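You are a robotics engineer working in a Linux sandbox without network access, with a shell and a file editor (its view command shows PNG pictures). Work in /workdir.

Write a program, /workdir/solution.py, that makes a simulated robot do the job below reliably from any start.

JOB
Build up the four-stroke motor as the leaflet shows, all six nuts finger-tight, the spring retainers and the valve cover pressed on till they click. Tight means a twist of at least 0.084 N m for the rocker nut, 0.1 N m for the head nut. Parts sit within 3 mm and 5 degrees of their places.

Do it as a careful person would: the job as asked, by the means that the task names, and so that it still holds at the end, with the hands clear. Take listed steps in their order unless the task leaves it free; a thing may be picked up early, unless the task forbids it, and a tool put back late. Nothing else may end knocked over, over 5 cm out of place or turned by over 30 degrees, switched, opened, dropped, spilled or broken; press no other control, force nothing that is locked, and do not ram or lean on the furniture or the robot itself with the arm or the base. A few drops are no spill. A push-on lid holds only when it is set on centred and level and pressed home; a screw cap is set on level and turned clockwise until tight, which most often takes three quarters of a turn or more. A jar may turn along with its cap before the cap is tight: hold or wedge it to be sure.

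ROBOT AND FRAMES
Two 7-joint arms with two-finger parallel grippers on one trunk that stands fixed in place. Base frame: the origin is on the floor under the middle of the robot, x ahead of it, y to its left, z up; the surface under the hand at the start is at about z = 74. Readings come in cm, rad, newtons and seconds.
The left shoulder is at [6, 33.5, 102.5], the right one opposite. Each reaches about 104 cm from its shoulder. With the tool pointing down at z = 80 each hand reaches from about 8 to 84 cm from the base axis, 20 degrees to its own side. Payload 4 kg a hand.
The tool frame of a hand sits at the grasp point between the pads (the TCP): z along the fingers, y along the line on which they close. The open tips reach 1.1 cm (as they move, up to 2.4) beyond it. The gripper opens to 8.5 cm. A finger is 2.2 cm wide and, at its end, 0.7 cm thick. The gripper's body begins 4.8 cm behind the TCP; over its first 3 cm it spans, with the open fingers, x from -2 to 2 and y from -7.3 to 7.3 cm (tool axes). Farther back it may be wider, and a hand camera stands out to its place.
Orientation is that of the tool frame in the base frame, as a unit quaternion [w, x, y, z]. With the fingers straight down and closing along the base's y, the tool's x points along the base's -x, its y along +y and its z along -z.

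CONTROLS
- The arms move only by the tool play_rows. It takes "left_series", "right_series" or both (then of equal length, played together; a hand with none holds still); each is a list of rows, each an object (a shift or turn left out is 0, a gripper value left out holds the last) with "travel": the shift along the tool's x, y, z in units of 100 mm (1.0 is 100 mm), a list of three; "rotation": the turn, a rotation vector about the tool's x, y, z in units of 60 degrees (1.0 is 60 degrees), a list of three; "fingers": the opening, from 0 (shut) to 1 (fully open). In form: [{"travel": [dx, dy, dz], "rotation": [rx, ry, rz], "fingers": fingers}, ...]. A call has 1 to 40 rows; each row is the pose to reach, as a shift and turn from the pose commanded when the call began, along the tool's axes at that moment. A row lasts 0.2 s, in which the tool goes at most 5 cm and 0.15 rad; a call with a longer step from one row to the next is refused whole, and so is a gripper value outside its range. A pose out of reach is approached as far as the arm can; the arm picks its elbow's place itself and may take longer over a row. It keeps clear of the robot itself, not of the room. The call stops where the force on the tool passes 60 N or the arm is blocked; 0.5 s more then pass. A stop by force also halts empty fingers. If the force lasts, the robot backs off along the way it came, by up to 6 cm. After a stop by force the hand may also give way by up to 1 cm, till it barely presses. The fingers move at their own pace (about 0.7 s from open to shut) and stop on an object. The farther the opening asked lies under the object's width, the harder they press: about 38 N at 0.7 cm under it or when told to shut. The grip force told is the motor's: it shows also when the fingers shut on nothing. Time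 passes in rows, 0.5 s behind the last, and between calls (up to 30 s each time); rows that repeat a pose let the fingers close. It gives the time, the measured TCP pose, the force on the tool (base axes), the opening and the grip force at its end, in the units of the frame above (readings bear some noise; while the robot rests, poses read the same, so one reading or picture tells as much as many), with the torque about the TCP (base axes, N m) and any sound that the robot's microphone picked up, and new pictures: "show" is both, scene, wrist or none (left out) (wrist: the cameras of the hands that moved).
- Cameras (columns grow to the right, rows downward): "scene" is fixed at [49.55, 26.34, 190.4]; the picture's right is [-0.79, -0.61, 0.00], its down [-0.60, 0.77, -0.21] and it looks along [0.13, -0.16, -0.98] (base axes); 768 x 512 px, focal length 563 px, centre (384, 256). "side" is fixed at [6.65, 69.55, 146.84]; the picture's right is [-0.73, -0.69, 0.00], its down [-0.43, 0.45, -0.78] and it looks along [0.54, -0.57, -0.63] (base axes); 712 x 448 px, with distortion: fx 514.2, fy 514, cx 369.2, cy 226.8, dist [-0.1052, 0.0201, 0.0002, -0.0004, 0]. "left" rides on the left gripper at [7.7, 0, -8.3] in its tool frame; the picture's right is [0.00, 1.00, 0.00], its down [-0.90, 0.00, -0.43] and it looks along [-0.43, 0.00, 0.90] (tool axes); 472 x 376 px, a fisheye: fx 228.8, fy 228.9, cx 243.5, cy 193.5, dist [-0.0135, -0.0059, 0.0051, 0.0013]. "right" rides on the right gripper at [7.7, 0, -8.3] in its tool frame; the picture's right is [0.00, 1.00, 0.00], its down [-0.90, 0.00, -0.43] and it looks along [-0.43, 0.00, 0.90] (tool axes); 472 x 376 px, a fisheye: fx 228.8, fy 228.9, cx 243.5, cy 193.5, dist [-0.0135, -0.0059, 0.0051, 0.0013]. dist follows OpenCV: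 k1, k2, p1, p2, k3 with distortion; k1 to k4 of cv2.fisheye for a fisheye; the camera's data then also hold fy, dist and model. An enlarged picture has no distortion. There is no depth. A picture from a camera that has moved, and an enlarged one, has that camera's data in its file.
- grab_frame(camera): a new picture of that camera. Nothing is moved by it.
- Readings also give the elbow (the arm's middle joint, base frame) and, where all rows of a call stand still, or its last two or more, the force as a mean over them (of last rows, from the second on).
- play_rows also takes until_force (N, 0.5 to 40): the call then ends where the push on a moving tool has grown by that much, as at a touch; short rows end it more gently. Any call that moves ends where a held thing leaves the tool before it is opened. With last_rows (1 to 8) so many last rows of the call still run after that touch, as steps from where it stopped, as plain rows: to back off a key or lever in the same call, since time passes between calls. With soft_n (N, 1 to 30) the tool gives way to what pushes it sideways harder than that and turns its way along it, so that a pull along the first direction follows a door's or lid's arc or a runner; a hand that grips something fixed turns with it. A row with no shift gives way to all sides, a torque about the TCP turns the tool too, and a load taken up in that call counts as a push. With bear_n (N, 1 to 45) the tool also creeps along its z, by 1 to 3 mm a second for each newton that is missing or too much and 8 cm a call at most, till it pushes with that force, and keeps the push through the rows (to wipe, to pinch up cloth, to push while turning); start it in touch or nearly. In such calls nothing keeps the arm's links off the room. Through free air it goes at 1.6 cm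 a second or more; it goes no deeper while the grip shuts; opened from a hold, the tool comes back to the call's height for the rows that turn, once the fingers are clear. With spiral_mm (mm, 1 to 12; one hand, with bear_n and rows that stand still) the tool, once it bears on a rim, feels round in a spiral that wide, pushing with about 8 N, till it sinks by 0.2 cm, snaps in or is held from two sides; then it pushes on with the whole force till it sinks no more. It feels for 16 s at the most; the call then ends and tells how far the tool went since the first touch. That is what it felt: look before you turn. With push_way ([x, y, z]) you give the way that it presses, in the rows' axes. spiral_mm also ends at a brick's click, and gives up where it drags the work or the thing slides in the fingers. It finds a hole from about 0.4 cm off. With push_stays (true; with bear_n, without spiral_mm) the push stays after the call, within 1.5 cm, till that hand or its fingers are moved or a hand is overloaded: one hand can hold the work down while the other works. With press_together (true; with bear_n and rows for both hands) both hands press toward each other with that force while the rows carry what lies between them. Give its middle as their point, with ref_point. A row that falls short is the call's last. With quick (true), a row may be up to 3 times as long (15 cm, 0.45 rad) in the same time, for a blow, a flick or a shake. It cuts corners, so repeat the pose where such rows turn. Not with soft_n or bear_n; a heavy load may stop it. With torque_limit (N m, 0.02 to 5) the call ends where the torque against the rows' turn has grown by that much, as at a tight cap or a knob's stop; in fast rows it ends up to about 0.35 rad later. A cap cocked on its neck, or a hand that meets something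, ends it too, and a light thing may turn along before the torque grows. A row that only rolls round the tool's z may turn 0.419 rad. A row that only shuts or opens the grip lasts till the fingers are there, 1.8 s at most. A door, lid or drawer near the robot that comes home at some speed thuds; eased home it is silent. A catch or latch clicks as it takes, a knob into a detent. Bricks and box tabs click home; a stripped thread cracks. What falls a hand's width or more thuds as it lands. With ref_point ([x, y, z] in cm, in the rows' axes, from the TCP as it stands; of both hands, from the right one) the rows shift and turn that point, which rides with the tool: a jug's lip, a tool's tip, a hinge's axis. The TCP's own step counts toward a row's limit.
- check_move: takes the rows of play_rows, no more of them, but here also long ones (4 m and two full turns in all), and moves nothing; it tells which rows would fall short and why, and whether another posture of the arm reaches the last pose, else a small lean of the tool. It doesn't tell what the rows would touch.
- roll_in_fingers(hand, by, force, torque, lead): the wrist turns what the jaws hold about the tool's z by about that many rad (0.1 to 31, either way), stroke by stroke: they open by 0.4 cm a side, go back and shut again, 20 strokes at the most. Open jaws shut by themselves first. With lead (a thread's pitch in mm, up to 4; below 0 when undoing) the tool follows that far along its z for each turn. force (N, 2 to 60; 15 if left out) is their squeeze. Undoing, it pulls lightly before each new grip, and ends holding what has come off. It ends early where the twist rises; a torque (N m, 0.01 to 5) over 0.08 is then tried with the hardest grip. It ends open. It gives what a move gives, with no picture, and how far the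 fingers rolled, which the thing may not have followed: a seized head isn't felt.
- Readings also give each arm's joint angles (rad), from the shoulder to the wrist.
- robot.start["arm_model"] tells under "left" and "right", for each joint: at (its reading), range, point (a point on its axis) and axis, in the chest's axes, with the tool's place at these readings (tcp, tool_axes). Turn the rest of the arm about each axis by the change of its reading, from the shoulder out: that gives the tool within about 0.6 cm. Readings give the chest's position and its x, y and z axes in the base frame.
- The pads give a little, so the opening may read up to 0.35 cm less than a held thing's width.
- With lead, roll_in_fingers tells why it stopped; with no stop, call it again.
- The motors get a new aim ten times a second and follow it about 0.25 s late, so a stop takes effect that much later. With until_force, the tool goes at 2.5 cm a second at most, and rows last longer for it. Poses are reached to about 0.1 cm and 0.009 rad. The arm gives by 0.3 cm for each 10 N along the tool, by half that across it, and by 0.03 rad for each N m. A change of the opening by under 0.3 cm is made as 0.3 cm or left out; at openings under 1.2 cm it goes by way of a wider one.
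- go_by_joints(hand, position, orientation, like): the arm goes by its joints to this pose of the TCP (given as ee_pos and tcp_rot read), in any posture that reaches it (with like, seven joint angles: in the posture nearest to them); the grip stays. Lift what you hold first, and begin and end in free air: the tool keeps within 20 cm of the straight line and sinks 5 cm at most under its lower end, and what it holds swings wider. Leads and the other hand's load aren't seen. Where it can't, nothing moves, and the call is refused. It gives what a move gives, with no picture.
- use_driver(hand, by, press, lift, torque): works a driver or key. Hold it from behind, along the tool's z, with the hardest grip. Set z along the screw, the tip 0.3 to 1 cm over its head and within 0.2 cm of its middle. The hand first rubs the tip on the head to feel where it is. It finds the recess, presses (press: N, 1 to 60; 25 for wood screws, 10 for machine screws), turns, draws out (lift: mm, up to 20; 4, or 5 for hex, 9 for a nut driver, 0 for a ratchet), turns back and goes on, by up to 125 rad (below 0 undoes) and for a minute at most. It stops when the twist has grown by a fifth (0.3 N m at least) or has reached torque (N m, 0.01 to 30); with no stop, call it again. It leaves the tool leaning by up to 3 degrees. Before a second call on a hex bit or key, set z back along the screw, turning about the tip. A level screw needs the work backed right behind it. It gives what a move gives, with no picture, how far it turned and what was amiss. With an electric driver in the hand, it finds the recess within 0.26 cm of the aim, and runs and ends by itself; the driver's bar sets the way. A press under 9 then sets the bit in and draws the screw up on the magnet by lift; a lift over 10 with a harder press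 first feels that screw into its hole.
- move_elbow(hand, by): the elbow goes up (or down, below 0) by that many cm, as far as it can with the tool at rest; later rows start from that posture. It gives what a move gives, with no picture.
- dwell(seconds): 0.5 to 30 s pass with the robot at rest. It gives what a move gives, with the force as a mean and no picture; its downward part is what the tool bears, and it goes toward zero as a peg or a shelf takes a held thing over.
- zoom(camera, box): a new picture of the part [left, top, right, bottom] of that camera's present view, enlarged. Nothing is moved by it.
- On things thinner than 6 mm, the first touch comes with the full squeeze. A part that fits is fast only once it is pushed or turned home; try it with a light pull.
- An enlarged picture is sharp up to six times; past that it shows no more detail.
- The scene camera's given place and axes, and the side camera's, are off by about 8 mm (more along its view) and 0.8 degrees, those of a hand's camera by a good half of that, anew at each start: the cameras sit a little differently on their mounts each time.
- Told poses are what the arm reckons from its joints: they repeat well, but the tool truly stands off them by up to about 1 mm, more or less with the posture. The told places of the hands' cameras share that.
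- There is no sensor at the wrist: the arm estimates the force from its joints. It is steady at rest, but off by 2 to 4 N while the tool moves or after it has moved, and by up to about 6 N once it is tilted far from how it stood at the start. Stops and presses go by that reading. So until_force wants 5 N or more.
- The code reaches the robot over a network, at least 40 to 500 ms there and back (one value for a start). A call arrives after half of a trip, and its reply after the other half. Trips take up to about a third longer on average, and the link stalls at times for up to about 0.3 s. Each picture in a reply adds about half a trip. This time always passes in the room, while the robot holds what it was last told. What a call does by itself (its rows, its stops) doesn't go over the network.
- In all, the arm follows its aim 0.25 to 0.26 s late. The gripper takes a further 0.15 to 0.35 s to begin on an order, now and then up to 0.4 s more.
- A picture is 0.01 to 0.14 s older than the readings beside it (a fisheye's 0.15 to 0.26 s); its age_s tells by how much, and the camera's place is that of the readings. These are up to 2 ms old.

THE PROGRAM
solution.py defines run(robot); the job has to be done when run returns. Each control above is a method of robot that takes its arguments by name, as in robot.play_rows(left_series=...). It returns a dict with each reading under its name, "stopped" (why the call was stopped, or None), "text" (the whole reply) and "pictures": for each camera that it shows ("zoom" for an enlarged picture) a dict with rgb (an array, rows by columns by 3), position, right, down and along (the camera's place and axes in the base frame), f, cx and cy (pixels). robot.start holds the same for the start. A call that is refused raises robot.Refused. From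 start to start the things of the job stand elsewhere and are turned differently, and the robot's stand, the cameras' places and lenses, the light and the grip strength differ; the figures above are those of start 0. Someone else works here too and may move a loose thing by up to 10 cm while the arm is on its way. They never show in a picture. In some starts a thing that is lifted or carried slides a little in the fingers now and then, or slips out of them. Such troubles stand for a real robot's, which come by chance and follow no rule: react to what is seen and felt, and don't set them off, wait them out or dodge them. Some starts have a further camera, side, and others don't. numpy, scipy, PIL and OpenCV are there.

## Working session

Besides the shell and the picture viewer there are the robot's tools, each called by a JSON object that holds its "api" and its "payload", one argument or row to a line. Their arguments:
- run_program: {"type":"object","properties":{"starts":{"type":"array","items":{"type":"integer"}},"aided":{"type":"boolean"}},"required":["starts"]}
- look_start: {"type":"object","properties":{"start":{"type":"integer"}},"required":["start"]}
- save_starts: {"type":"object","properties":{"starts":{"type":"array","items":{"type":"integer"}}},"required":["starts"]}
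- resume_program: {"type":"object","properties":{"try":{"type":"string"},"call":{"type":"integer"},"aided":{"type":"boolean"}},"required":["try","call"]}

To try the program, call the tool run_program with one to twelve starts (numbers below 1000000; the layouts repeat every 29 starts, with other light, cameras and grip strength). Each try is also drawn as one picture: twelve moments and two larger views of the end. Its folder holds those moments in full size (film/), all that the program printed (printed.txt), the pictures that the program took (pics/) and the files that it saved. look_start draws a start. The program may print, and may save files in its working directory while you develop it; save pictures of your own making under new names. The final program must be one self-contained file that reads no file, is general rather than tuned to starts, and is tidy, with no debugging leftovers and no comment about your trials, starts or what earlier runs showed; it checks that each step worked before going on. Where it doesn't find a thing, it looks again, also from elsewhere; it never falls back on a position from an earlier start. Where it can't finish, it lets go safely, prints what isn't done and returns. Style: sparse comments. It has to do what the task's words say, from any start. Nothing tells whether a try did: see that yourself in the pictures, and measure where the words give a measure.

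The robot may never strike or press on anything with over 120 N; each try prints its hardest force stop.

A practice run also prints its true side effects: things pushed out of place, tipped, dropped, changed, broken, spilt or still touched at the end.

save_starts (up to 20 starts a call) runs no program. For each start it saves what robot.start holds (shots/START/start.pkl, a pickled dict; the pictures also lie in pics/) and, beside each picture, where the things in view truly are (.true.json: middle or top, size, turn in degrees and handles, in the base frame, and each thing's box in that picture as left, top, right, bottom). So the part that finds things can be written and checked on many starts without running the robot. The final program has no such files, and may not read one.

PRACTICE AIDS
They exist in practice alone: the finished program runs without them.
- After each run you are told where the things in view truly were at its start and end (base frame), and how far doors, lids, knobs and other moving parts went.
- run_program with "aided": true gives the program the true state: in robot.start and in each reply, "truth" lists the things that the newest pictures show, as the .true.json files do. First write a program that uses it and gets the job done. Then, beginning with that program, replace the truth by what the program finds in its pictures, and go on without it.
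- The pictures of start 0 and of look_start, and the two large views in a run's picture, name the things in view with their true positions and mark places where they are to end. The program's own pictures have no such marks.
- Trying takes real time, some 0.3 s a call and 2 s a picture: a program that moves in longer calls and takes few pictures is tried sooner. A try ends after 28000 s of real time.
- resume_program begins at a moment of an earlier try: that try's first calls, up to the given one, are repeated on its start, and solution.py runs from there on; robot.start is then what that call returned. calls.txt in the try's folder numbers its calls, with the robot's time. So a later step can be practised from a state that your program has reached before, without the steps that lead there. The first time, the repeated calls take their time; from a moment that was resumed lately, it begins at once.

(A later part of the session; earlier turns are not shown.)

```bash
cd /workdir; cat src/50_plan.py src/60_bench.py
```

```text
# ---------------------------------------------------------------- choosing an arm and a hold

SLANTS = (0, 2, 4, 6, 9, 12, 16, 20, 25, 30, 35, 40, 45, 50)
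CRAMPED = vec(np.inf, 6.0, 2.5, 1.0, 0.3, 0.0)


@dataclass
class Plan:
    """Grasp is the tool's pose in the frame of the part as it lies, hold is that pose once it is held."""
    cost: float
    risk: float
    arm: Arm
    grip: Grip
    opening: float
    grasp: Pose
    hold: Pose
    start: Pose
    goal: Pose
    is_final: bool
    is_rough: bool


def slant(pose):
    return np.degrees(np.arccos(np.clip(np.abs(pose.R[..., 2, 2]), 0, 1)))


def is_upright(pose):
    return pose.R[2, 2] > 0.9


def alike(pose, period):
    """The poses in which the part would look the same."""
    if abs(pose.R[2, 2]) < 0.9:
        return [pose]
    return [pose @ flat(0, 0, 0, yaw) for yaw in np.arange(0, 2 * np.pi - 0.01, period or np.pi / 18)]


def holds(grip, start, goal):
    """Tool poses in the part's frame that keep the pads off the ground at the start and at the goal, and their costs."""
    offsets = np.array([(x, 0, z) for x in np.arange(-0.95, 0.96, 0.05) for z in np.arange(0.1, 1.21, 0.05)])
    bite = np.minimum(offsets[:, 2], 1.1 - np.abs(offsets[:, 0]))
    floors = [(start.R[2], TABLE + 0.1 - start.p[2]),
              (UP, grip.floor) if is_upright(goal) else (goal.R[2], TABLE + 0.1 - goal.p[2])]
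    angles = range(-180, 180, 5) if grip.turning else sorted({side * angle for angle in SLANTS for side in (-1, 1)})
    for flip, angle in itertools.product((0, np.pi), angles):
        R = grip.axes @ downward(flip, np.radians(angle))
        if any(R[:, 2] @ up > -0.5 or abs(R[:, 1] @ up) > 0.1 for up, _ in floors):
            continue
        tips = grip.centre + offsets @ R.T
        fits = np.all([tips @ up - 1.1 * abs(R[:, 0] @ up) > floor - 1e-3 for up, floor in floors], axis=0)
        merit = fits * (bite - 0.1 * np.abs(offsets[:, 0]) + 0.01 * offsets[:, 2])
        for i in {np.argmax(merit * (side * offsets[:, 0] > aside)) for side, aside in ((1, -1), (1, 0.57), (-1, 0.57))}:
            if merit[i] > 0.1:
                yield Pose(tips[i] - R[:, 2] * tip_depth(grip.width), R), 0.3 / bite[i] + 1.5 * (merit[i] < merit.max() - 1e-6)


def strain(arm, tools, rise, best_roll=0.0):
    """The cost of tool poses for the arm, which must also be able to rise from them."""
    span = arm.posture(tools.raised(rise))[0]
    near, bend, roll = arm.posture(tools)
    cost = (slant(tools) / 18) ** 2 + 0.12 * np.maximum(0, span - 66) + 0.1 * (roll - best_roll) ** 2 + 2 * np.maximum(0, abs(bend - 1.2) - 0.5)
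    return np.where((span < SPAN) & (near > 34) & (0.35 < bend) & (bend < 1.95) & (abs(roll) < 2.7), cost, np.inf)


def tolerated(pose, grip):
    """The poses into which the closing pads may force a part that lies in this pose, and the risk of each."""
    across, centre = unit(np.cross(UP, pose.R @ grip.axes[:, 1])), pose(grip.centre)
    for skew, sway in itertools.product(range(-grip.skew, grip.skew + 1, 10), range(-grip.sway, grip.sway + 1, 6)):
        forced = pose.turned(about_z(np.radians(skew)) @ turn(np.radians(sway) * across), centre)
        yield forced, bool(skew) + (skew / 25) ** 2 + bool(sway) + 3 * (sway / max(grip.sway, 1)) ** 2


def cheapest(terrain, arm, tools, costs, width, target, limit):
    """The index of the best of the tool poses, and its cost for want of room and of a view of the target."""
    best, order = (limit, None, 0.0), np.argsort(costs)
    for batch in (order[:3], order[3:20], order[20:]):
        batch = batch[costs[batch] < best[0]]
        if len(batch):
            eyes = tools.pick(batch)(arm.mount.p)
            sight = eyes[:, None] + np.linspace(0, 0.8, 12)[:, None] * (target[batch] - eyes)[:, None]
            risks = CRAMPED[terrain.room(tools.pick(batch), width)] + 2.5 * (terrain.depth(sight, 2) > 0)
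            for miss in terrain.misses:
                risks += 3 * (np.linalg.norm(tools.p[batch] - miss.p, axis=1) < 1.5) * (np.abs(tools.R[batch, :, 1] @ miss.R[:, 1]) > 0.96)
            i = np.argmin(costs[batch] + risks)
            best = min(best, (costs[batch[i]] + risks[i], batch[i], risks[i]), key=lambda item: item[0])
    return best


def choose(arms, terrain, kind, starts, goals, step=None, rough=False):
    """The best way to take a part in one of the starts and bring it to one of the goals, or None.

    With a step, the goals are seats on the motor. Rough allows grasps that turn or tip the part.
    """
    options, ends = [], stack(goals)
    for grip in kind.grips:
        if grip.turning == (is_upright(starts[0]) and is_upright(goals[0])) and not (rough and kind is ROCKER and grip.turning):
            continue
        ways = [(start, *way) for start in starts for way in (tolerated(start, grip) if rough else [(start, 0.0)])]
        begins, risks = stack([forced for _, forced, _ in ways]), vec(*(risk for _, _, risk in ways))
        opening = grip.width + grip.gap + 0.4 * bool(rough and grip.skew)
        for (hold, cost), arm in itertools.product(holds(grip, starts[0], goals[0]), arms):
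            if (step or kind in (GASKET, HEAD)) and slant(goals[0] @ hold) > grip.slant + 0.5:
                continue
            tools = begins @ hold
            tools = tools.raised(np.maximum(0, TABLE + 0.08 - tools(finger_shape(round(opening, 1)).corners)[..., 2].min(axis=1)))
            cost += 4 * (kind is ROD and abs(unit(hold(arm.mount.p) - 5.5 * UP)[2]) > 0.96)
            taking = cost + risks + strain(arm, tools, 4.0 if kind is ROD else 2.0)
            giving = strain(arm, ends @ hold, *((step.rise, -2.0 * bool(step.pitch)) if step else (2.0,)))
            options.append((taking.min() + giving.min(), arm, grip, opening, hold, ways, begins, tools, taking, giving))
    plan, limit = None, np.inf
    for bound, arm, grip, opening, hold, ways, begins, tools, taking, giving in sorted(options, key=lambda option: option[0]):
        if bound >= limit:
            break
        first, i, risk = cheapest(terrain, arm, tools, taking, opening, begins(kind.shape.centre), limit - giving.min())
        if i is not None:
            second, j, _ = cheapest(terrain, arm, ends @ hold, giving, grip.width + 0.6, ends(kind.shape.centre), limit - first)
            if j is not None:
                start, limit = ways[i][0], first + second
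                plan = Plan(limit, risk + ways[i][2], arm, grip, opening, start.inv() @ tools.pick(i), hold, start, goals[j], bool(step), rough)
    return plan


def choose_rake(arms, terrain, part):
    """A stroke of the shut fingers that sweeps a part into the open: the arm, its first pose and its way. Or None."""
    tall = cv2.distanceTransform(np.uint8(terrain.layers[0] < 500), cv2.DIST_L2, 3) * CELL
    points, fingers = part.pose(part.kind.shape.skin[::5]) - part.centre, finger_shape(0.0).skin
    fingers = fingers[fingers[:, 2] > -1.5]

    def ease(spot):
        far = min(norm((spot - arm.shoulder)[:2]) for arm in arms)
        return min(tall[tuple(((spot[:2] - CORNER) / CELL).astype(int))], 9) - 0.4 * max(0, far - 68)

    strokes = [(ease(part.centre + length * way) - 0.15 * length, length, way)
               for way in level(ring(1, 72), 0) @ about_z(np.pi / 72) for length in (3, 5, 7, 9, 11, 13)
               if terrain.height(part.centre + 0.8 * points + np.arange(0, length + 1)[:, None, None] * way).max() < TABLE + 0.1]
    for gain, length, way in sorted(strokes, key=lambda stroke: -stroke[0]):
        if gain < ease(part.centre) + 0.3:
            break
        tools = []
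        for flip, tilt, sway in itertools.product((-1, 1), range(-12, 13, 4), range(-15, 36, 5)):
            R = turn(np.radians(sway) * np.cross(UP, way)) @ downward(heading(way) + flip * np.pi / 2, np.radians(tilt))
            tips = fingers @ R.T
            lift = TABLE + 0.12 - tips[:, 2].min() - part.centre[2]
            lead = (tips[tips[:, 2] + lift < points[:, 2].max()] @ way).max() + 0.35 - (points @ way).min()
            middle = np.cross(UP, way) * (R[:, 2] * tip_depth(0) @ np.cross(UP, way))
            tools += [Pose(part.centre + lift * UP - lead * way - middle + aside * np.cross(UP, way), R) for aside in (0, -0.45, 0.45)]
        tools = stack(tools)
        costs = np.array([strain(arm, tools, 2.0) + strain(arm, tools.moved(length * way), 2.0) for arm in arms]) + np.tile((0, 1, 1), len(tools.p) // 3)
        left, room = np.flatnonzero(np.isfinite(costs.min(axis=0))), 9
        for along in np.linspace(0, length + 0.35, int(length / 1.5) + 2):
            room = np.minimum(room, terrain.room(tools.pick(left).moved(along * way), 0))
            left, room = left[room > 0], room[room > 0]
        if len(left):
            i = left[np.argmin(costs.min(axis=0)[left] + CRAMPED[room])]
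            return arms[costs[:, i].argmin()], tools.pick(i), (length + 0.35) * way
    return None


# ---------------------------------------------------------------- the bench

# Stations from which the table is surveyed: the tool's x, its tilt, and the x of the square that it looks at.
ROWS = ((44, 0.0, 46), (58, 0.15, 63), (79, 0.5, 79))
COLUMNS = {"left": (50, 30, 10), "right": (-46, -28, -10)}
STATIONS = [(side, y, *row) for side in COLUMNS for i, row in enumerate(ROWS) for y in COLUMNS[side][::-1 if i % 2 else 1]]
SURE, PLAUSIBLE = 0.5, 0.3


@dataclass
class Load:
    """A part in the fingers. The part's own pose stays the one from which it was taken."""
    part: Part
    arm: Arm
    grip: Grip
    hold: Pose

    @property
    def pose(self):
        return self.arm.pose @ self.hold.inv()


class Bench:
    """What is known to lie on the table, and the ways to look at it and move it."""

    def __init__(self, robot):
        self.arms = [Arm(robot, side) for side in COLUMNS]
        self.parts, self.stands, self.doubts, self.misses, self.clutter = [], [], [], [], None

    @property
    def load(self):
        return next((arm.load for arm in self.arms if arm.load), None)

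    def all_of(self, kind, mounted=False):
        return [part for part in self.parts if part.kind is kind and part.mounted == mounted]

    def terrain(self, without=None, adding=()):
        return Terrain(self.clutter, [part for part in (*self.parts, *self.stands, *adding) if part is not without], self.misses)

    def screens(self, view, part):
        """All that may hide the part in this view."""
        near = [other.body for other in self.parts if other is not part
                and norm(other.centre - part.centre) < other.kind.shape.radius + part.kind.shape.radius + 5]
        held = [(self.load.part.kind.shape, self.load.pose)] if self.load and self.load.part is not part else []
        return near + held + [view.hand]

    # ------------------------------------------------------------ getting about

    def wake(self):
        for arm in self.arms:
            arm.unfold(Pose((44, 42 * arm.sign, 106), downward(arm.sign * np.pi / 2)))
        for arm in self.arms:
            for x, y in ((50, 44), (42, 30), (44, 14)):
                arm.follow(arm.route(arm.aim, Pose((x, y * arm.sign, 104), downward(np.pi))))
                if arm.calibrate():
                    break
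            else:
                raise Trouble(f"the {arm.side} camera does not show the fingers")
            arm.follow(arm.route(arm.aim, arm.home), 8.5)

    def travel(self, arm, goal, width=None):
        """Goes over all that stands in the way, no higher than it must."""
        for other in self.arms:
            if other is not arm and goal is not arm.home and not other.is_at(other.home, 2):
                self.travel(other, other.home)
        path = arm.route(arm.aim, goal) if self.clutter is None else self.way(arm, goal, width)
        arm.follow(path, width)
        arm.settle()

    def way(self, arm, goal, width):
        terrain = self.terrain()
        body = [finger_shape(round(w, 1)).skin[::3] for w in (arm.width, width or arm.width)] + [wrist_shape().skin]
        if arm.load:
            body.append(arm.load.hold.inv()(arm.load.part.kind.shape.skin[::3]))
        body = np.vstack(body)
        lowest = max(arm.pose.p[2], goal.p[2])
        if norm((goal.p - arm.pose.p)[:2]) > 6:
            loose = [part.pose(part.kind.shape.corners)[:, 2].max() for part in self.parts if part.kind.grips and not part.mounted]
            lowest = max(lowest, max(loose, default=TABLE) + 0.5 - min((body @ pose.R[2]).min() for pose in (arm.pose, goal)))

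        def excess(poses, layer, room):
            return max(0, room + max(terrain.depth(arm.within_reach(pose)(body), layer) for pose in poses))

        def gate(pose, height):
            ends = [pose.moved(way * (height - pose.p[2]) / way[2]) for way in (UP, pose.R[:, 2])]
            return min(((3 * excess(between(pose, end, 1.5), 2, 0) + excess([end], -1, 1), end) for end in ends), key=lambda item: item[0])

        ways = []
        for height in np.arange(lowest, max(lowest, 109) + 1, 2.0):
            (leaving, up), (arriving, down) = gate(arm.pose, height), gate(goal, height)
            detour = [pose.moved(min(0, 56 - pose.p[0]) * EX) for pose in (up, down)]
            for corners in ([up, down], [up, *detour, down]):
                risk = leaving + arriving + excess(arm.route(*corners, fineness=2), -1, 1)
                ways.append((10 * risk + height + len(corners), corners))
            if min(cost for cost, _ in ways) <= height + 4:
                break
        corners = min(ways, key=lambda way: way[0])[1]
        path = [arm.within_reach(pose) for pose in arm.route(arm.aim, *corners, goal)]
        return [pose for a, b in zip([arm.aim] + path, path) for pose in between(a, b)]

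    def park(self):
        for arm in self.arms:
            if not arm.is_at(arm.home, 2):
                self.travel(arm, arm.home)

    # ------------------------------------------------------------ looking

    def photograph(self, stations):
        views = []
        for side, y, x, tilt, middle in stations:
            arm = next(arm for arm in self.arms if arm.side == side)
            self.travel(arm, Pose((x, y, 106), downward(np.pi, tilt)), 8.5)
            views.append(arm.overview(middle, y, 21))
        return views

    def missing(self):
        return [kind for kind in LARGE + SMALL + (ROD,)
                for _ in range(kind.count - sum(part.kind is kind for part in self.parts))]

    def take_stock(self, views, fallen):
        found = detect(views, self.missing(), self.parts, self.doubts, fallen)
        self.parts += found
        for holder in (part for part in found if part.kind is HOLDER):
            rods = [Part(ROD, holder.pose @ Pose((x, 0, 0.6)), holder.quality) for x in (-2.35, 2.35)]
            self.parts += rods[:self.missing().count(ROD)]
        return found

    def survey(self, fallen=False):
        views = self.photograph(STATIONS)
        self.parts = [part for part in self.parts if part.mounted or part.quality > SURE]
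        far = [view for view in views if view.pose.p[0] > 60]
        self.parts += [] if self.all_of(BALL) else find_ball(far)
        self.parts += [] if self.all_of(LEAFLET) else find_leaflets(far)
        self.take_stock(views, fallen)
        self.clutter = clutter_map(views, self.parts)

    def look_around(self, spot, fallen):
        """Looks for what is missing from the stations that are nearest to the spot."""
        nearest = sorted(STATIONS, key=lambda station: norm(vec(station[4], station[1]) - spot[:2]))[:4]
        self.take_stock(self.photograph([station for station in STATIONS if station in nearest]), fallen)

    def lose_track(self, part):
        """Forgets where the part was, and looks for it."""
        in_holder = part.kind is ROD and is_upright(part.pose)
        gone = self.all_of(HOLDER) + [rod for rod in self.all_of(ROD) if is_upright(rod.pose)] if in_holder else [part]
        self.parts = [other for other in self.parts if other not in gone]
        self.look_around(part.centre, fallen=True)

    def locate(self, arm, part):
        """Takes a close look at a resting part; tells whether it may still be about where it was last seen."""
        shape, radius, slack, pivot, prior = part.kind.shape, 1.2, ON_TABLE, None, None
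        if part.kind is ROD and is_upright(part.pose):
            for holder in self.all_of(HOLDER):
                before = holder.pose
                self.locate(arm, holder)
                part.pose = holder.pose @ before.inv() @ part.pose
            prior = flat(*part.pose.p, part.pose.yaw)
            guesses = [prior.turned(turn(vec(a, b, 0))) for a, b in itertools.product(np.linspace(-0.06, 0.06, 5), repeat=2)]
            radius, slack, pivot = 0.2, vec(0.08, 0.08, 0.02, 0.05, 0.05, 0), vec(0, 0, 0)
        else:
            spread = 0 if not part.kind.period and is_upright(part.pose) else min(0.5, 0.9 / shape.radius)
            guesses = [part.pose.turned(about_z(yaw), part.centre) for yaw in np.unique(np.linspace(-spread, spread, 9))]
        view = arm.look(part.centre, shape.radius + 1.2)
        screens = self.screens(view, part)
        if in_sight(view, part, screens) < 0.25:
            return True
        ranked = search(view, shape, guesses, radius, np.clip(0.02 * shape.radius, 0.04, 0.1), screens)
        seen = [Part(part.kind, fit([(view, shape, screens)], pose, slack, reach=0.2, pivot=pivot, prior=prior)) for _, pose in ranked[:3]]
        quality, pose = max(((rating(view, one, screens), one.pose) for one in seen), key=lambda item: item[0], default=(0, None))
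        if quality > PLAUSIBLE:
            part.pose, part.quality = pose, quality
        return quality > PLAUSIBLE

    def gauge(self):
        """Measures how the load sits in the fingers."""
        load, arm = self.load, self.load.arm
        shape, expected = load.part.kind.shape, load.pose
        view = arm.look(expected(shape.centre), shape.radius + 0.6)
        sights, pivot = [(view, shape, [view.hand])], vec(*load.grip.centre)
        slack = vec(0.08, 0.03, 0.12, 0.015, 0.06, 0.015)
        swings = np.linspace(-1, 1, 7) * min(0.3, 0.6 / shape.radius)
        guesses = [expected.turned(turn(angle * arm.pose.R[:, 1]), expected(pivot)).raised(-drop)
                   for angle in swings for drop in (-0.3, 0, 0.3, 0.6)]
        guesses.sort(key=lambda pose: -agreement(view, shape, pose, [view.hand])[0])
        fits = [fit(sights, pose, slack, arm.pose.R, 0.25, pivot) for pose in [expected] + guesses[:3]]
        scores = [agreement(view, shape, pose, [view.hand])[0] for pose in fits]
        drifts = [np.linalg.norm(pose(shape.corners) - expected(shape.corners), axis=1).max() for pose in fits]
        best = int(np.argmax(vec(0.04, 0, 0, 0) + scores - 0.1 * vec(*drifts)))
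        load.hold = fits[best].inv() @ arm.pose
        return scores[best]

    # ------------------------------------------------------------ taking and putting down

    @staticmethod
    def stand_off(part, tool, opening):
        """The tool's pose over a part, from which it is looked at and taken."""
        way = UP - tool.R[:, 1] * tool.R[2, 1]
        top = part.pose(part.kind.shape.corners)[:, 2].max()
        clear = max(2.5, top + 1.2 - tool(finger_shape(round(opening, 1)).corners)[:, 2].min())
        return tool.moved(way * clear / way[2])

    def descend(self, arm, above, tool):
        """Lowers the empty hand with care; tells whether it got down."""
        way = unit(tool.p - above.p)
        near = tool.moved(-way * min(2.0, 0.7 * norm(above.p - tool.p)))
        arm.follow([arm.within_reach(pose) for pose in between(arm.aim, above) + between(above, near, 0.6)])
        blocked = arm.feel(tool, 0.3, 8) and (tool.p - arm.pose.p) @ way > 0.3
        if blocked:
            arm.move(arm.within_reach(above))
        return not blocked

    def take(self, part, plan):
        """Goes to the part, looks, and lifts it if the plan still fits; tells whether it is held."""
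        arm, grip, part.pose = plan.arm, plan.grip, plan.start
        self.travel(arm, self.stand_off(part, part.pose @ plan.grasp, plan.opening), plan.opening)
        if not self.locate(arm, part):
            self.doubts.append(part)
            self.lose_track(part)
            return False
        tool = part.pose @ plan.grasp
        moved = norm(tool.p - (plan.start @ plan.grasp).p)
        if moved > 0.8 or moved > 0.15 and not self.terrain(part).room(stack([tool]), plan.opening)[0]:
            return False
        above, asked = self.stand_off(part, tool, plan.opening), max(0, grip.width - grip.pinch)
        if self.descend(arm, above, tool):
            arm.fingers(asked)
            if max(asked + 0.1, grip.width - 0.35) < arm.width < grip.width + (0.7 if plan.is_rough else 0.3):
                self.parts.remove(part)
                self.stands += [Part(GASKET_STAND, part.pose)] if part.kind is GASKET and not self.stands else []
                arm.load = Load(part, arm, grip, plan.hold @ Pose(tool.inv()(arm.pose.p) * (1, 0, 1)))
                arm.follow([arm.within_reach(pose) for pose in between(arm.aim, arm.aim.raised(4.0 if part.kind is ROD else 1.5), 0.6)])
                return True
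            arm.fingers(plan.opening)
            arm.move(arm.within_reach(above))
        self.misses.append(tool)
        self.lose_track(part)
        return False

    def let_go(self, pose, gap=None):
        """Opens the fingers and draws them off the part, which stays at the pose."""
        load, arm = self.load, self.load.arm
        load.part.pose, arm.load = pose, None
        self.parts.append(load.part)
        opening = max(arm.width, load.grip.width) + (gap or load.grip.gap)
        arm.fingers(opening)
        arm.follow([arm.within_reach(pose) for pose in between(arm.aim, self.stand_off(load.part, arm.aim, opening), 0.6)])
        arm.settle()

    def put_down(self, goal):
        load, arm = self.load, self.load.arm
        self.travel(arm, (goal @ load.hold).raised(2.0))
        self.gauge()
        arm.move((goal @ load.hold).raised(0.9))
        arm.feel((goal @ load.hold).raised(-0.1), 0.15)
        self.let_go(goal)

    def rake(self, part):
        """Sweeps a part that can't be taken into the open; tells whether there was a way to."""
        stroke = choose_rake(self.arms, self.terrain(part), part)
        if stroke:
            arm, tool, shift = stroke
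            above = self.stand_off(part, tool, 0)
            self.travel(arm, above, 0)
            if self.descend(arm, above, tool):
                arm.feel(tool.moved(shift), 0.3, 12)
                arm.move(arm.within_reach(arm.aim.raised(3.0)), stride=1.0)
            self.lose_track(part)
        return bool(stroke)
```

```bash
cd /workdir; cat src/70_job.py; cat dev/dbg.py dev/b.py
```

```text
# ---------------------------------------------------------------- the job

@dataclass
class Step:
    """Heights are over the carrier's base: where the part ends and where it starts to go on."""
    kind: Kind
    carrier: Kind
    marks: Shape
    places: list
    seat: float
    entry: float
    rest: float = 0.0
    push: float = 0.0
    astride: tuple = ()
    pitch: float = 0.0
    twist: float = 0.0

    @property
    def rise(self):
        return self.entry + HOVER - self.seat - self.rest


MIDDLE, STUD_ENDS, VALVE_GEAR = [(0, 0)], stud_ends_shape(), valve_gear_shape(0.1)
STEPS = (
    Step(GASKET, BLOCK, BLOCK.shape, MIDDLE, BLOCK_TOP, BLOCK_TOP + 4.1, rest=0.35),
    Step(HEAD, BLOCK, BLOCK.shape, MIDDLE, BLOCK_TOP + 0.2, BLOCK_TOP + 4.1),
    Step(HEAD_NUT, HEAD, STUD_ENDS, STUDS, 3.0, 3.9, rest=0.7, pitch=0.125, twist=0.18),
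    Step(PLATE, HEAD, VALVE_GEAR, MIDDLE, 4.4, 7.5),
    Step(ROD, PLATE, PLATE.shape, ROD_HOLES, 2.05 - ROD_LENGTH, 0.25),
    Step(SPRING, HEAD, VALVE_GEAR, VALVES, 3.0, 6.45),
    Step(RETAINER, HEAD, VALVE_GEAR, VALVES, 5.4, 6.45, rest=0.15, push=22, astride=(0.9, 0.75)),
    Step(ROCKER, HEAD, VALVE_GEAR, ROCKER_STUDS, 6.4, 7.5),
    Step(ROCKER_NUT, HEAD, VALVE_GEAR, ROCKER_STUDS, 6.65, 7.5, rest=0.65, pitch=0.1, twist=0.15),
    Step(COVER, HEAD, VALVE_GEAR, MIDDLE, 3.0, 8.6, rest=0.3, push=25, astride=(3.2, 6.2)),
)
HOVER = 1.2
SIXTH = np.pi / 3


class Job(Bench):
    def carrier(self, step):
        return next(part for part in self.parts if part.kind is step.carrier)

    def seat(self, step, place, yaw=0.0):
        return self.carrier(step).pose @ flat(*place, step.seat, yaw)

    # ------------------------------------------------------------ fetching

    def onward(self, terrain, starts, step, place):
        """A plan that brings a part to its seat or, if it doesn't stand upright, a quarter turn nearer to that."""
        kind = step.kind
        if is_upright(starts[0]) or kind is ROD:
            seats = alike(self.seat(step, place).raised(step.rest), SIXTH / 6 if step.pitch else kind.period)
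            return choose(self.arms, terrain, kind, starts, seats, step)
        attitude = ON_ITS_SIDE if starts[0].R[2, 2] < -0.9 else UPRIGHT
        return choose(self.arms, terrain, kind, starts, terrain.in_the_open(kind.shape, Pose(TABLE * UP) @ kind.resting(attitude)))

    def aside(self, terrain, part, like=None):
        """A plan that only moves the part into the open, turned about like the given pose."""
        goals = [goal for goal in terrain.in_the_open(part.kind.shape, part.pose) if not like or norm(rotvec(goal.R @ like.R.T)) < 0.6]
        return choose(self.arms, terrain, part.kind, alike(part.pose, part.kind.period), goals, rough=True)

    def plan(self, part, step, place):
        """The part's next move, or None, and the cost of getting it to its seat."""
        terrain = self.terrain(part)
        plan = self.onward(terrain, alike(part.pose, part.kind.period), step, place)
        cost = plan.cost if plan else np.inf
        if cost > 4 and part.kind not in (GASKET, ROD) and (not plan or not part.shifted):
            later = self.onward(terrain, terrain.in_the_open(part.kind.shape, part.pose), step, place)
            first = later and later.cost + 2.5 < cost and self.aside(terrain, part, None if is_upright(part.pose) else later.start)
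            if first and first.risk + later.cost + 2.5 < cost:
                plan, cost = first, first.risk + later.cost + 2.5
        return plan, cost + 20 * max(0, SURE - part.quality)

    def shift(self, part, plan):
        if self.take(part, plan):
            part.shifted = plan.is_rough
            self.put_down(plan.goal)

    def make_room(self, part):
        """Gets a part that no grasp reaches, or else its nearest neighbour, out of the way."""
        if not self.rake(part):
            near = [other for other in self.parts if other.kind in SMALL + (PLATE, COVER, HEAD) and not other.mounted and other is not part]
            for other in sorted(near, key=lambda other: norm(other.centre - part.centre)):
                plan = norm(other.centre - part.centre) < 18 and not other.shifted and self.aside(self.terrain(other), other)
                if plan:
                    return self.shift(other, plan)
            raise Trouble(f"there is no way to take the {part.kind.name}")

    def clear_around_block(self):
        """Moves into the open what would be hard to take once the motor has grown."""
        block = self.all_of(BLOCK)[0]
        grown = [Part(HEAD, block.pose.raised(BLOCK_TOP + 0.2)), Part(COVER, block.pose.raised(DECK))]
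        for part in sorted(self.parts, key=lambda part: -norm(part.centre - block.centre)):
            if part in self.parts and part.kind in SMALL + (PLATE,) and not part.mounted and norm((part.centre - block.centre)[:2]) < 20:
                later = self.aside(self.terrain(part, adding=grown), part)
                now = (not later or later.risk > 1.5) and self.aside(self.terrain(part), part)
                if now and (not later or now.risk < later.risk - 1):
                    self.shift(part, now)
                elif now is None:
                    self.rake(part)

    def fetch(self, step, place):
        """Ends with a part in the fingers in a hold that fits the seat; gives its yaw on the seat."""
        sighted = None
        for _ in range(14):
            if not self.all_of(step.kind):
                self.survey(fallen=True)
            options = [(*self.plan(part, step, place), part) for part in self.all_of(step.kind)]
            if not options:
                raise Trouble(f"the {step.kind.name} is nowhere to be seen")
            plan, _, part = min(options, key=lambda option: option[1])
            if not plan:
                self.make_room(part)
            elif not plan.is_final:
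                self.shift(part, plan)
            else:
                if step.kind.shape.radius > 6.5 and sighted is not plan.arm:
                    sighted = plan.arm
                    self.travel(sighted, (plan.goal @ plan.hold).raised(step.rise), 8.5)
                    self.sight(sighted, step, place)
                if self.take(part, plan):
                    return (self.carrier(step).pose.inv() @ plan.goal).yaw
        raise Trouble(f"the {step.kind.name} could not be fetched")

    # ------------------------------------------------------------ fitting

    def sight(self, arm, step, place):
        """Measures the carrier from where the arm is, around the seat."""
        carrier, large = self.carrier(step), step.kind.shape.radius > 6.5
        spot = vec(*place, step.entry - (3.0 if large else 0.6))
        view = arm.look(carrier.pose(spot), 9.0 if large else 2.5 if step.marks is STUD_ENDS else 4.5)
        screens = [screen for screen in self.screens(view, carrier) if screen[0] is not BLOCK.shape]
        slack = vec(0.15, 0.15, 0, 0, 0, 0 if step.marks is STUD_ENDS else 0.01)
        guesses = [carrier.pose] + [pose for _, pose in search(view, step.marks, [carrier.pose], 0.35, 0.04, screens, spot)]
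        fits = [fit([(view, step.marks, screens)], pose, slack, reach=0.15, pivot=spot) for pose in guesses]
        quality, pose = max(((agreement(view, step.marks, pose, screens)[0], pose) for pose in fits), key=lambda item: item[0])
        if quality > PLAUSIBLE:
            shift = pose @ carrier.pose.inv()
            for part in self.parts:
                if part.mounted or part is carrier:
                    part.pose = shift @ part.pose
        return quality

    def insert(self, step, place, yaw):
        """Lowers the load onto its seat, or as far as it goes without force."""
        load, arm = self.load, self.load.arm
        entry = step.entry - step.seat

        def tool(height):
            seat = self.seat(step, place, yaw).raised(height)
            return arm.within_reach(seat @ load.hold, seat.p)

        def height():
            return load.pose.p[2] - self.seat(step, place).p[2]

        def sink():
            if height() < step.rest + 1.0 or not arm.feel(arm.aim.raised(step.rest + 0.6 - height()), 0.3):
                arm.feel(arm.aim.raised(step.rest - 0.15 - height()), 0.12)
            return height() < step.rest + 0.13

        for nudge in (0, 0, 0.2, -0.2, 0.4, -0.4) if step.kind is ROD else (0, 0, 0):
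            self.travel(arm, tool(entry + HOVER))
            if step.kind.shape.radius < 6.5:
                self.sight(arm, step, place)
            self.gauge()
            arm.follow(between(arm.aim, tool(entry + 0.9)) + between(tool(entry + 0.9), tool(entry + 0.55), 0.12))
            drift = (arm.aim.p - arm.pose.p) * (1, 1, 0) + nudge * np.cross(UP, arm.aim.R[:, 1])
            arm.move(tool(entry + 0.25).moved(drift), stride=0.1)
            if not arm.feel(arm.aim.raised(max(-0.85, step.rest - entry - 0.4)), 0.12) and sink() or height() < step.rest + 0.13:
                return
            if step.kind is not ROD or height() < entry - 0.5:
                arm.play([arm.aim], bear_n=8, spiral_mm=3, push_way=(-arm.aim.R[2]).tolist())
                if sink():
                    return
            arm.move(arm.aim.raised(entry + HOVER - height()), stride=0.5)
        raise Trouble(f"the {step.kind.name} does not go on")

    def press(self, step, arm, part):
        """Pushes the part down with the fingertips, one on either side of its middle, till it clicks."""
        width, height = step.astride
        R = arm.aim.R
        tips = vec(np.clip(-15 * R[2, 0], -0.65, 0.65), 0, tip_depth(width))
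        tool = Pose(part.pose(vec(0, 0, height + step.rest + 0.3)) - R @ tips, R)
        arm.fingers(width)
        arm.follow(between(arm.aim, tool.raised(1.0)) + between(tool.raised(1.0), tool, 0.25))
        for force in (step.push, step.push + 7, step.push + 14):
            if not arm.clicks:
                arm.play([arm.aim] * 12, bear_n=force, push_way=(-arm.aim.R[2]).tolist())
        arm.move(arm.within_reach(arm.aim.raised(3.0)), stride=1.0)
        arm.settle()
        return arm.clicks > 0

    def start_nut(self, step):
        """Turns the held nut as far as the wrist goes; gives how far it went down, or None if it can still be lifted off."""
        arm, axis, sunk = self.load.arm, self.load.pose.p, 0.0
        lead = step.pitch / (2 * np.pi)
        arm.move(arm.aim.raised(-0.08))
        for _ in range(3):
            angles = np.arange(0.125, min(arm.roll_left(), 5), 0.125)
            if len(angles) > 3:
                sunk += lead * arm.twist([arm.within_reach(arm.aim.turned(about_z(-a), axis).raised(-lead * a), axis + UP) for a in angles], 0.2)
        return sunk if arm.feel(arm.aim.raised(0.5), 0.12) else None

    def tighten(self, step, arm, axis, sunk):
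        """Runs the nut down its stud, stroke by stroke; tells whether it ends tight. Axis: the middle of its seat."""
        grip, lead = step.kind.grips[0], step.pitch / (2 * np.pi)

        def roll(pose, by, sink):
            n = int(abs(by) / 0.4) + 1
            return [pose @ flat(0, 0, sink * by * i / n, by * i / n) for i in range(n + 1)]

        def wind_back(sixths):
            tips = axis + (max(0, step.rest - sunk) + grip.floor + 0.05) * UP
            upright = arm.within_reach(Pose(tips + tip_depth(grip.width) * UP, downward(arm.aim.yaw + np.pi)), tips + 0.4 * UP)
            arm.fingers(grip.width + 0.7)
            arm.follow(between(arm.aim, upright)[:-1] + roll(upright, -SIXTH * sixths, 0))

        for _ in range(20):
            wind_back(int((5.25 - arm.roll_left()) / SIXTH) + 0.5 * (arm.width > grip.width + 0.1))
            arm.fingers(grip.width - 0.2)
            axis = axis + 0.7 * arm.pose.R[:, 1] * ((arm.pose.p - arm.aim.p) @ arm.pose.R[:, 1])
            sunk += lead * arm.twist(roll(arm.aim, arm.roll_left(), lead), 0.15)
            if arm.stopped and sunk > step.rest - 0.1 or sunk > step.rest + 0.25:
                break
        wind_back(round(arm.posture(arm.aim)[2] / SIXTH))
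        firm = 0
        for _ in range(12):
            arm.note(arm.robot.roll_in_fingers(hand=arm.side, by=4.0, lead=10 * step.pitch, torque=step.twist))
            rolled = float(re.search(r"fingers rolled: (\S+)", arm.text)[1])
            firm = firm + 1 if "rose to the torque" in (arm.stopped or "") and rolled < 0.5 else 0
            if firm == 2 or "hold nothing" in (arm.stopped or ""):
                break
        arm.move(arm.within_reach(arm.aim.raised(3.0)), stride=0.8)
        arm.settle()
        return firm == 2

    def check(self, arm, part):
        """Tells whether the part is seen on its seat."""
        shape = part.kind.shape
        view = arm.look(part.centre if part.kind is not ROD else part.pose(10 * UP), min(shape.radius, 3.0 if part.kind is ROD else 99) + 1.5)
        screens = self.screens(view, part)
        guesses = [part.pose @ flat(0, 0, z, yaw) for z in (0, 0.3, 0.6) for yaw in (np.arange(4) * SIXTH / 4 if part.kind.period == SIXTH else [0])]
        fits = [fit([(view, shape, screens)], pose, vec(0.08, 0.08, 0.2, 0.01, 0.01, 0.1), reach=0.25) for pose in guesses]
        quality, pose = max(((agreement(view, shape, pose, screens)[0], pose) for pose in fits), key=lambda item: item[0])
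        return quality, part.pose.inv() @ pose

    def attempt(self, step, place):
        yaw = self.fetch(step, place)
        part, arm = self.load.part, self.load.arm
        arm.clicks = 0
        for _ in range(3):
            self.insert(step, place, yaw)
            sunk = self.start_nut(step) if step.pitch else 0.0
            if sunk is not None:
                break
        else:
            raise Trouble(f"the {part.kind.name} does not take the thread")
        seat, part.mounted = self.seat(step, place, yaw), True
        if step.pitch:
            axis = vec(*self.load.pose.p[:2], seat.p[2])
            part.pose, arm.load = seat, None
            self.parts.append(part)
            fast = self.tighten(step, arm, axis, sunk)
        else:
            self.let_go(seat, 0.6)
            fast = not step.push or self.press(step, arm, part)
        _, offset = self.check(arm, part)
        if part.kind in (HEAD, PLATE):
            part.pose = part.pose @ flat(*offset.p[:2], 0, offset.yaw)
        return fast

    def recover(self):
        """Frees the hands after a mishap, and looks for what has gone astray."""
        for arm in self.arms:
            arm.settle()
            if arm.load:
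                self.put_down(arm.load.part.pose)
            elif not arm.is_at(arm.home, 2):
                arm.fingers(min(8.5, arm.width + 0.6))
                arm.move(arm.within_reach(arm.aim.raised(3.0)), stride=0.6)
        for arm in self.arms:
            if arm.dropped:
                spot, arm.dropped = arm.dropped.pose.p, None
                return self.look_around(spot, fallen=True)
        self.survey(fallen=True)

    def persist(self, action, *arguments):
        for attempt in range(5):
            try:
                if attempt:
                    self.recover()
                return action(*arguments)
            except (Trouble, self.arms[0].robot.Refused) as trouble:
                reason = str(trouble)
        raise Trouble(reason)

    def mount(self, step, place):
        if step.kind is HEAD:
            self.persist(self.clear_around_block)
        if not self.persist(self.attempt, step, place):
            raise Trouble(f"the {step.kind.name} is not fast")


def run(robot):
    job = Job(robot)
    job.wake()
    job.survey()
    for step in STEPS:
        for place in step.places:
            job.mount(step, place)
    job.park()


# ======== development hooks
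import time, pickle, zlib, base64, traceback, os
np.set_printoptions(precision=2, suppress=True, linewidth=220)
_log = open('log.txt', 'w'); META = []; D = dict(n=0, t=0, view=None, t0=time.time())
SKIP = ()
KN = {k.name: k for k in LARGE + SMALL + (ROD, BALL, LEAFLET, GASKET_STAND)}
def log(*a): print(f"[{D['n']} {D['t']:.0f}s]", *a, file=_log, flush=True)
def extra(t): return ' | '.join(l.split('; the commanded pose now lies')[0].replace('the commanded pose is now the measured one', 'RESYNC') for l in t.split('\n') if l and not any(l.startswith(k) for k in ('left_', 'right_', 'chest', 'left joints', 'right joints', 'time_s', 'stops so far')))
def pp(P): return (P.p, P.R)
def pr(P): return f"{P.p} r{np.degrees(rotvec(P.R)).round(1)}"
class Spy:
    def __init__(s, robot):
        s._r = robot; s.start = dict(robot.start); s.Refused = robot.Refused
        if RESUME:
            D['n'] = RESUME['n']; s.start.update(s.dwell(seconds=.5)); s.start['pictures'] = {c: s.grab_frame(camera=c)['pictures'][c] for c in ('left', 'right')}
    def __getattr__(s, k):
        f = getattr(s._r, k)
        def g(**kw):
            try: r = f(**kw)
            except Exception as e: log('REFUSED', k, str(e)[:300]); raise
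            D['truth'] = r.get('truth', D.get('truth')); D['n'] += 1; D['t'] = r.get('time_s', D['t'])
            if k in ('play_rows', 'roll_in_fingers'):
                side = kw.get('hand') or ('left' if 'left_series' in kw else 'right'); rows = kw.get(side + '_series', [])
                o = {a: b for a, b in kw.items() if not a.endswith('series') and a != 'push_way'}
                log('   .', side[0], len(rows), o or '', f"g{rows[0]['fingers']*8.5:.1f}" if rows and 'fingers' in rows[0] else '', np.array(r[side + '_ee_pos']), 'e', (np.array(r[side + '_ee_pos']) - D.pop('goal').p if 'goal' in D else ''), 'F', np.array(r[side + '_ft_force']).round(1), 'M%.2f' % r[side + '_moment'][2], 'w', r[side + '_grip_width'], r[side + '_grip_force'], 'q7 %.1f' % r[side + '_joint angles'][6], extra(r['text'])[:230])
            if k == 'dwell' and 'arm' in D: log('   . dwell', np.array(r[D['arm'].side + '_ee_pos']), 'e', np.array(r[D['arm'].side + '_ee_pos']) - D['arm'].aim.p, extra(r['text'])[:80])
            return r
        return g
_zoom = Arm.zoom
def zoom(s, points):
    v = _zoom(s, points); v.n = D['n']; D['view'] = v; return v
Arm.zoom = zoom
def tru(c):
    T = D.get('truth'); T = T.get('things') if isinstance(T, dict) else T
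    if not T: return ''
    t = min(T, key=lambda t: norm(t['centre'] - c)); return f"TRUE {t['name']} {t['centre'] - c} y{t['yaw']} t{t['tilt']} {t['foot_top_z']}"
def shot(tag, job, part, before, after, q):
    v = D['view']
    META.append(dict(n=v.n, tag=tag, kind=part.kind.name, cam=pp(v.pose), f=v.f, c=v.centre, tool=pp(v.tool), w=v.width, before=pp(before), after=pp(after), q=q,
                     others=[(o.kind.name, *pp(o.pose)) for o in job.parts if o is not part] + ([(job.load.part.kind.name, *pp(job.load.pose))] if job.load and job.load.part is not part else [])))
    pickle.dump(META, open('meta.pkl', 'wb'))
    d = after.p - before.p
    log(tag, part.kind.name, 'q', q, 'd(base)', d, 'd(tool)', d @ v.tool.R, 'r(tool)', np.degrees(rotvec(after.R @ before.R.T) @ v.tool.R).round(1), 'at', after.p, tru(after(part.kind.shape.centre)))
def hook(cls, name):
    def deco(f):
        old = getattr(cls, name); setattr(cls, name, lambda s, *a, **k: f(old, s, *a, **k))
    return deco
@hook(Arm, 'play')
def _(old, s, path, *a, **k):
    D['arm'] = s; D['goal'] = path[-1]; return old(s, path, *a, **k)
@hook(Bench, 'locate')
def _(old, s, arm, part, *a, **k):
    b = part.pose; r = old(s, arm, part, *a, **k); shot('locate', s, part, b, part.pose, round(float(part.quality), 2) if r else -1); return r
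_gauge = Bench.gauge
@hook(Bench, 'gauge')
def _(old, s, *a, **k):
    b = s.load.pose; r = old(s, *a, **k); shot('gauge', s, s.load.part, b, s.load.pose, round(r, 2)); return r
@hook(Job, 'sight')
def _(old, s, arm, step, *a, **k):
    c = s.carrier(step); b = c.pose; r = old(s, arm, step, *a, **k); shot('sight', s, c, b, c.pose, round(r, 2)); return r
@hook(Job, 'check')
def _(old, s, arm, part, *a, **k):
    r = old(s, arm, part, *a, **k); shot('check', s, part, part.pose, part.pose @ r[1], round(r[0], 2)); return r
@hook(Bench, 'take')
def _(old, s, part, p):
    log('TAKE', part.kind.name, part.centre, 'q%.2f' % part.quality, p.arm.side, 'final' if p.is_final else 'SHIFT' if p.is_rough else 'UP', 'cost %.1f risk %.1f' % (p.cost, p.risk), 'grip', part.kind.grips.index(p.grip), 'slant %.0f %.0f' % (slant(p.start @ p.grasp), slant(p.goal @ p.hold)), 'forced %.0f' % np.degrees(norm(rotvec(p.grasp.R @ p.hold.R.T))), 'roll %.1f %.1f' % (p.arm.posture(p.start @ p.grasp)[2], p.arm.posture(p.goal @ p.hold)[2]))
    r = old(s, part, p)
    if not r: log('NOT TAKEN')
    return r
@hook(Bench, 'rake')
def _(old, s, part):
    log('RAKE', part.kind.name, part.centre); r = old(s, part); log('RAKED', r); return r
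@hook(Job, 'insert')
def _(old, s, step, place, yaw):
    old(s, step, place, yaw); l = s.load; h, b = l.hold, l.pose; q = _gauge(s); shot('bottom', s, l.part, b, l.pose, round(q, 2)); log('   seat err', l.pose.p - s.seat(step, place).raised(step.rest).p); l.hold = h
@hook(Job, 'press')
def _(old, s, *a):
    r = old(s, *a); log('PRESSED', r); return r
@hook(Job, 'tighten')
def _(old, s, *a):
    r = old(s, *a); log('TIGHT', r); return r
@hook(Job, 'start_nut')
def _(old, s, *a):
    r = old(s, *a); log('STARTED', r); return r
@hook(Job, 'recover')
def _(old, s, *a):
    log('RECOVER'); return old(s, *a)
@hook(Job, 'attempt')
def _(old, s, *a):
    try: return old(s, *a)
    except Exception as e:
        log('TROUBLE', repr(e), [f.name for f in traceback.extract_tb(e.__traceback__) if f.name not in ('_', '<lambda>')]); print('TROUBLE', D['n'], str(e)[:60]); raise
@hook(Bench, 'take_stock')
def _(old, s, views, *a, **k):
    r = old(s, views, *a, **k)
    log('STOCK', ' '.join(f'{p.kind.name}({p.centre[0]:.0f},{p.centre[1]:.0f}){p.quality:.2f}' for p in s.parts if not p.mounted), 'MISSING', [k.name for k in s.missing()])
    pickle.dump([dict(rgb=cv2.imencode('.jpg', v.rgb, [1, 97, cv2.IMWRITE_JPEG_SAMPLING_FACTOR, cv2.IMWRITE_JPEG_SAMPLING_FACTOR_444])[1], cam=pp(v.pose), f=v.f, c=v.centre, tool=pp(v.tool), w=v.width) for v in views], open(f"survey{D['n']}.pkl", 'wb')); return r
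def plain(p): return (p.kind.name, *pp(p.pose), p.quality, p.mounted)
@hook(Job, 'mount')
def _(old, s, step, place):
    i = [(a, b) for a in STEPS for b in a.places].index((step, place))
    if RESUME and i < RESUME['i']: return
    if i >= UNTIL or i in SKIP: return
    pickle.dump(dict(n=D['n'], i=i, parts=[plain(p) for p in s.parts], stands=[plain(p) for p in s.stands], clutter=zlib.compress(np.uint8(s.clutter * 2).tobytes()), err={k: pp(a.mount_error) for k, a in ((a.side, a) for a in s.arms)}), open(f'state{i}.pkl', 'wb'))
    log('==== STEP', i, step.kind.name, place, 'real %.0f' % (time.time() - D['t0']))
    try: return old(s, step, place)
    except Exception as e:
        log('STEP FAILED', traceback.format_exc()); print('FAILED', i, repr(e)[:70])
        if i < 2 or s.load: raise
if RESUME:
    RESUME = pickle.loads(base64.b64decode(RESUME))
    @hook(Bench, 'wake')
    def _(old, s):
        for k, a in ((a.side, a) for a in s.arms): a.mount_error = Pose(*RESUME['err'][k])
        s.parts = [Part(KN[a], Pose(p, R), q, m) for a, p, R, q, m in RESUME['parts']]
        s.stands = [Part(KN[a], Pose(p, R), q, m) for a, p, R, q, m in RESUME.get('stands', [])]
        s.clutter = np.float32(np.frombuffer(zlib.decompress(RESUME['clutter']), np.uint8).reshape(300, 520) / 2); D['skip'] = 1
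    @hook(Bench, 'survey')
    def _(old, s, *a, **k):
        if not D.pop('skip', 0): old(s, *a, **k)
_run = run
def run(robot):
    try: _run(Spy(robot))
    except Exception as e: log(traceback.format_exc()); print('EXC', repr(e)[:100])
    import resource; log('END real %.0f cpu %.0f mem %d' % (time.time() - D['t0'], time.process_time(), resource.getrusage(0).ru_maxrss // 1024), {k: v for k, v in os.environ.items() if 'THREAD' in k})
"""b.py [until] [try_dir step] [extra.py]: builds solution.py with hooks"""
import sys,glob,base64,pickle
a=sys.argv[1:]; ex=[x for x in a if x.endswith('.py')]; a=[x for x in a if x not in ex]
s=''.join(open(f).read() for f in sorted(glob.glob('/workdir/src/*.py')))
R=None
if len(a)>2:
    raw=open(f'/workdir/runs/{a[1]}/state{a[2]}.pkl','rb').read(); R=base64.b64encode(raw).decode(); print('resume call',pickle.loads(raw)['n'])
s+=f'\nUNTIL={a[0] if a else 99}\nRESUME={R!r}\n'+open('/workdir/dev/dbg.py').read()+''.join(open(f).read() for f in ex)
open('/workdir/solution.py','w').write(s); compile(s,'s','exec')
```

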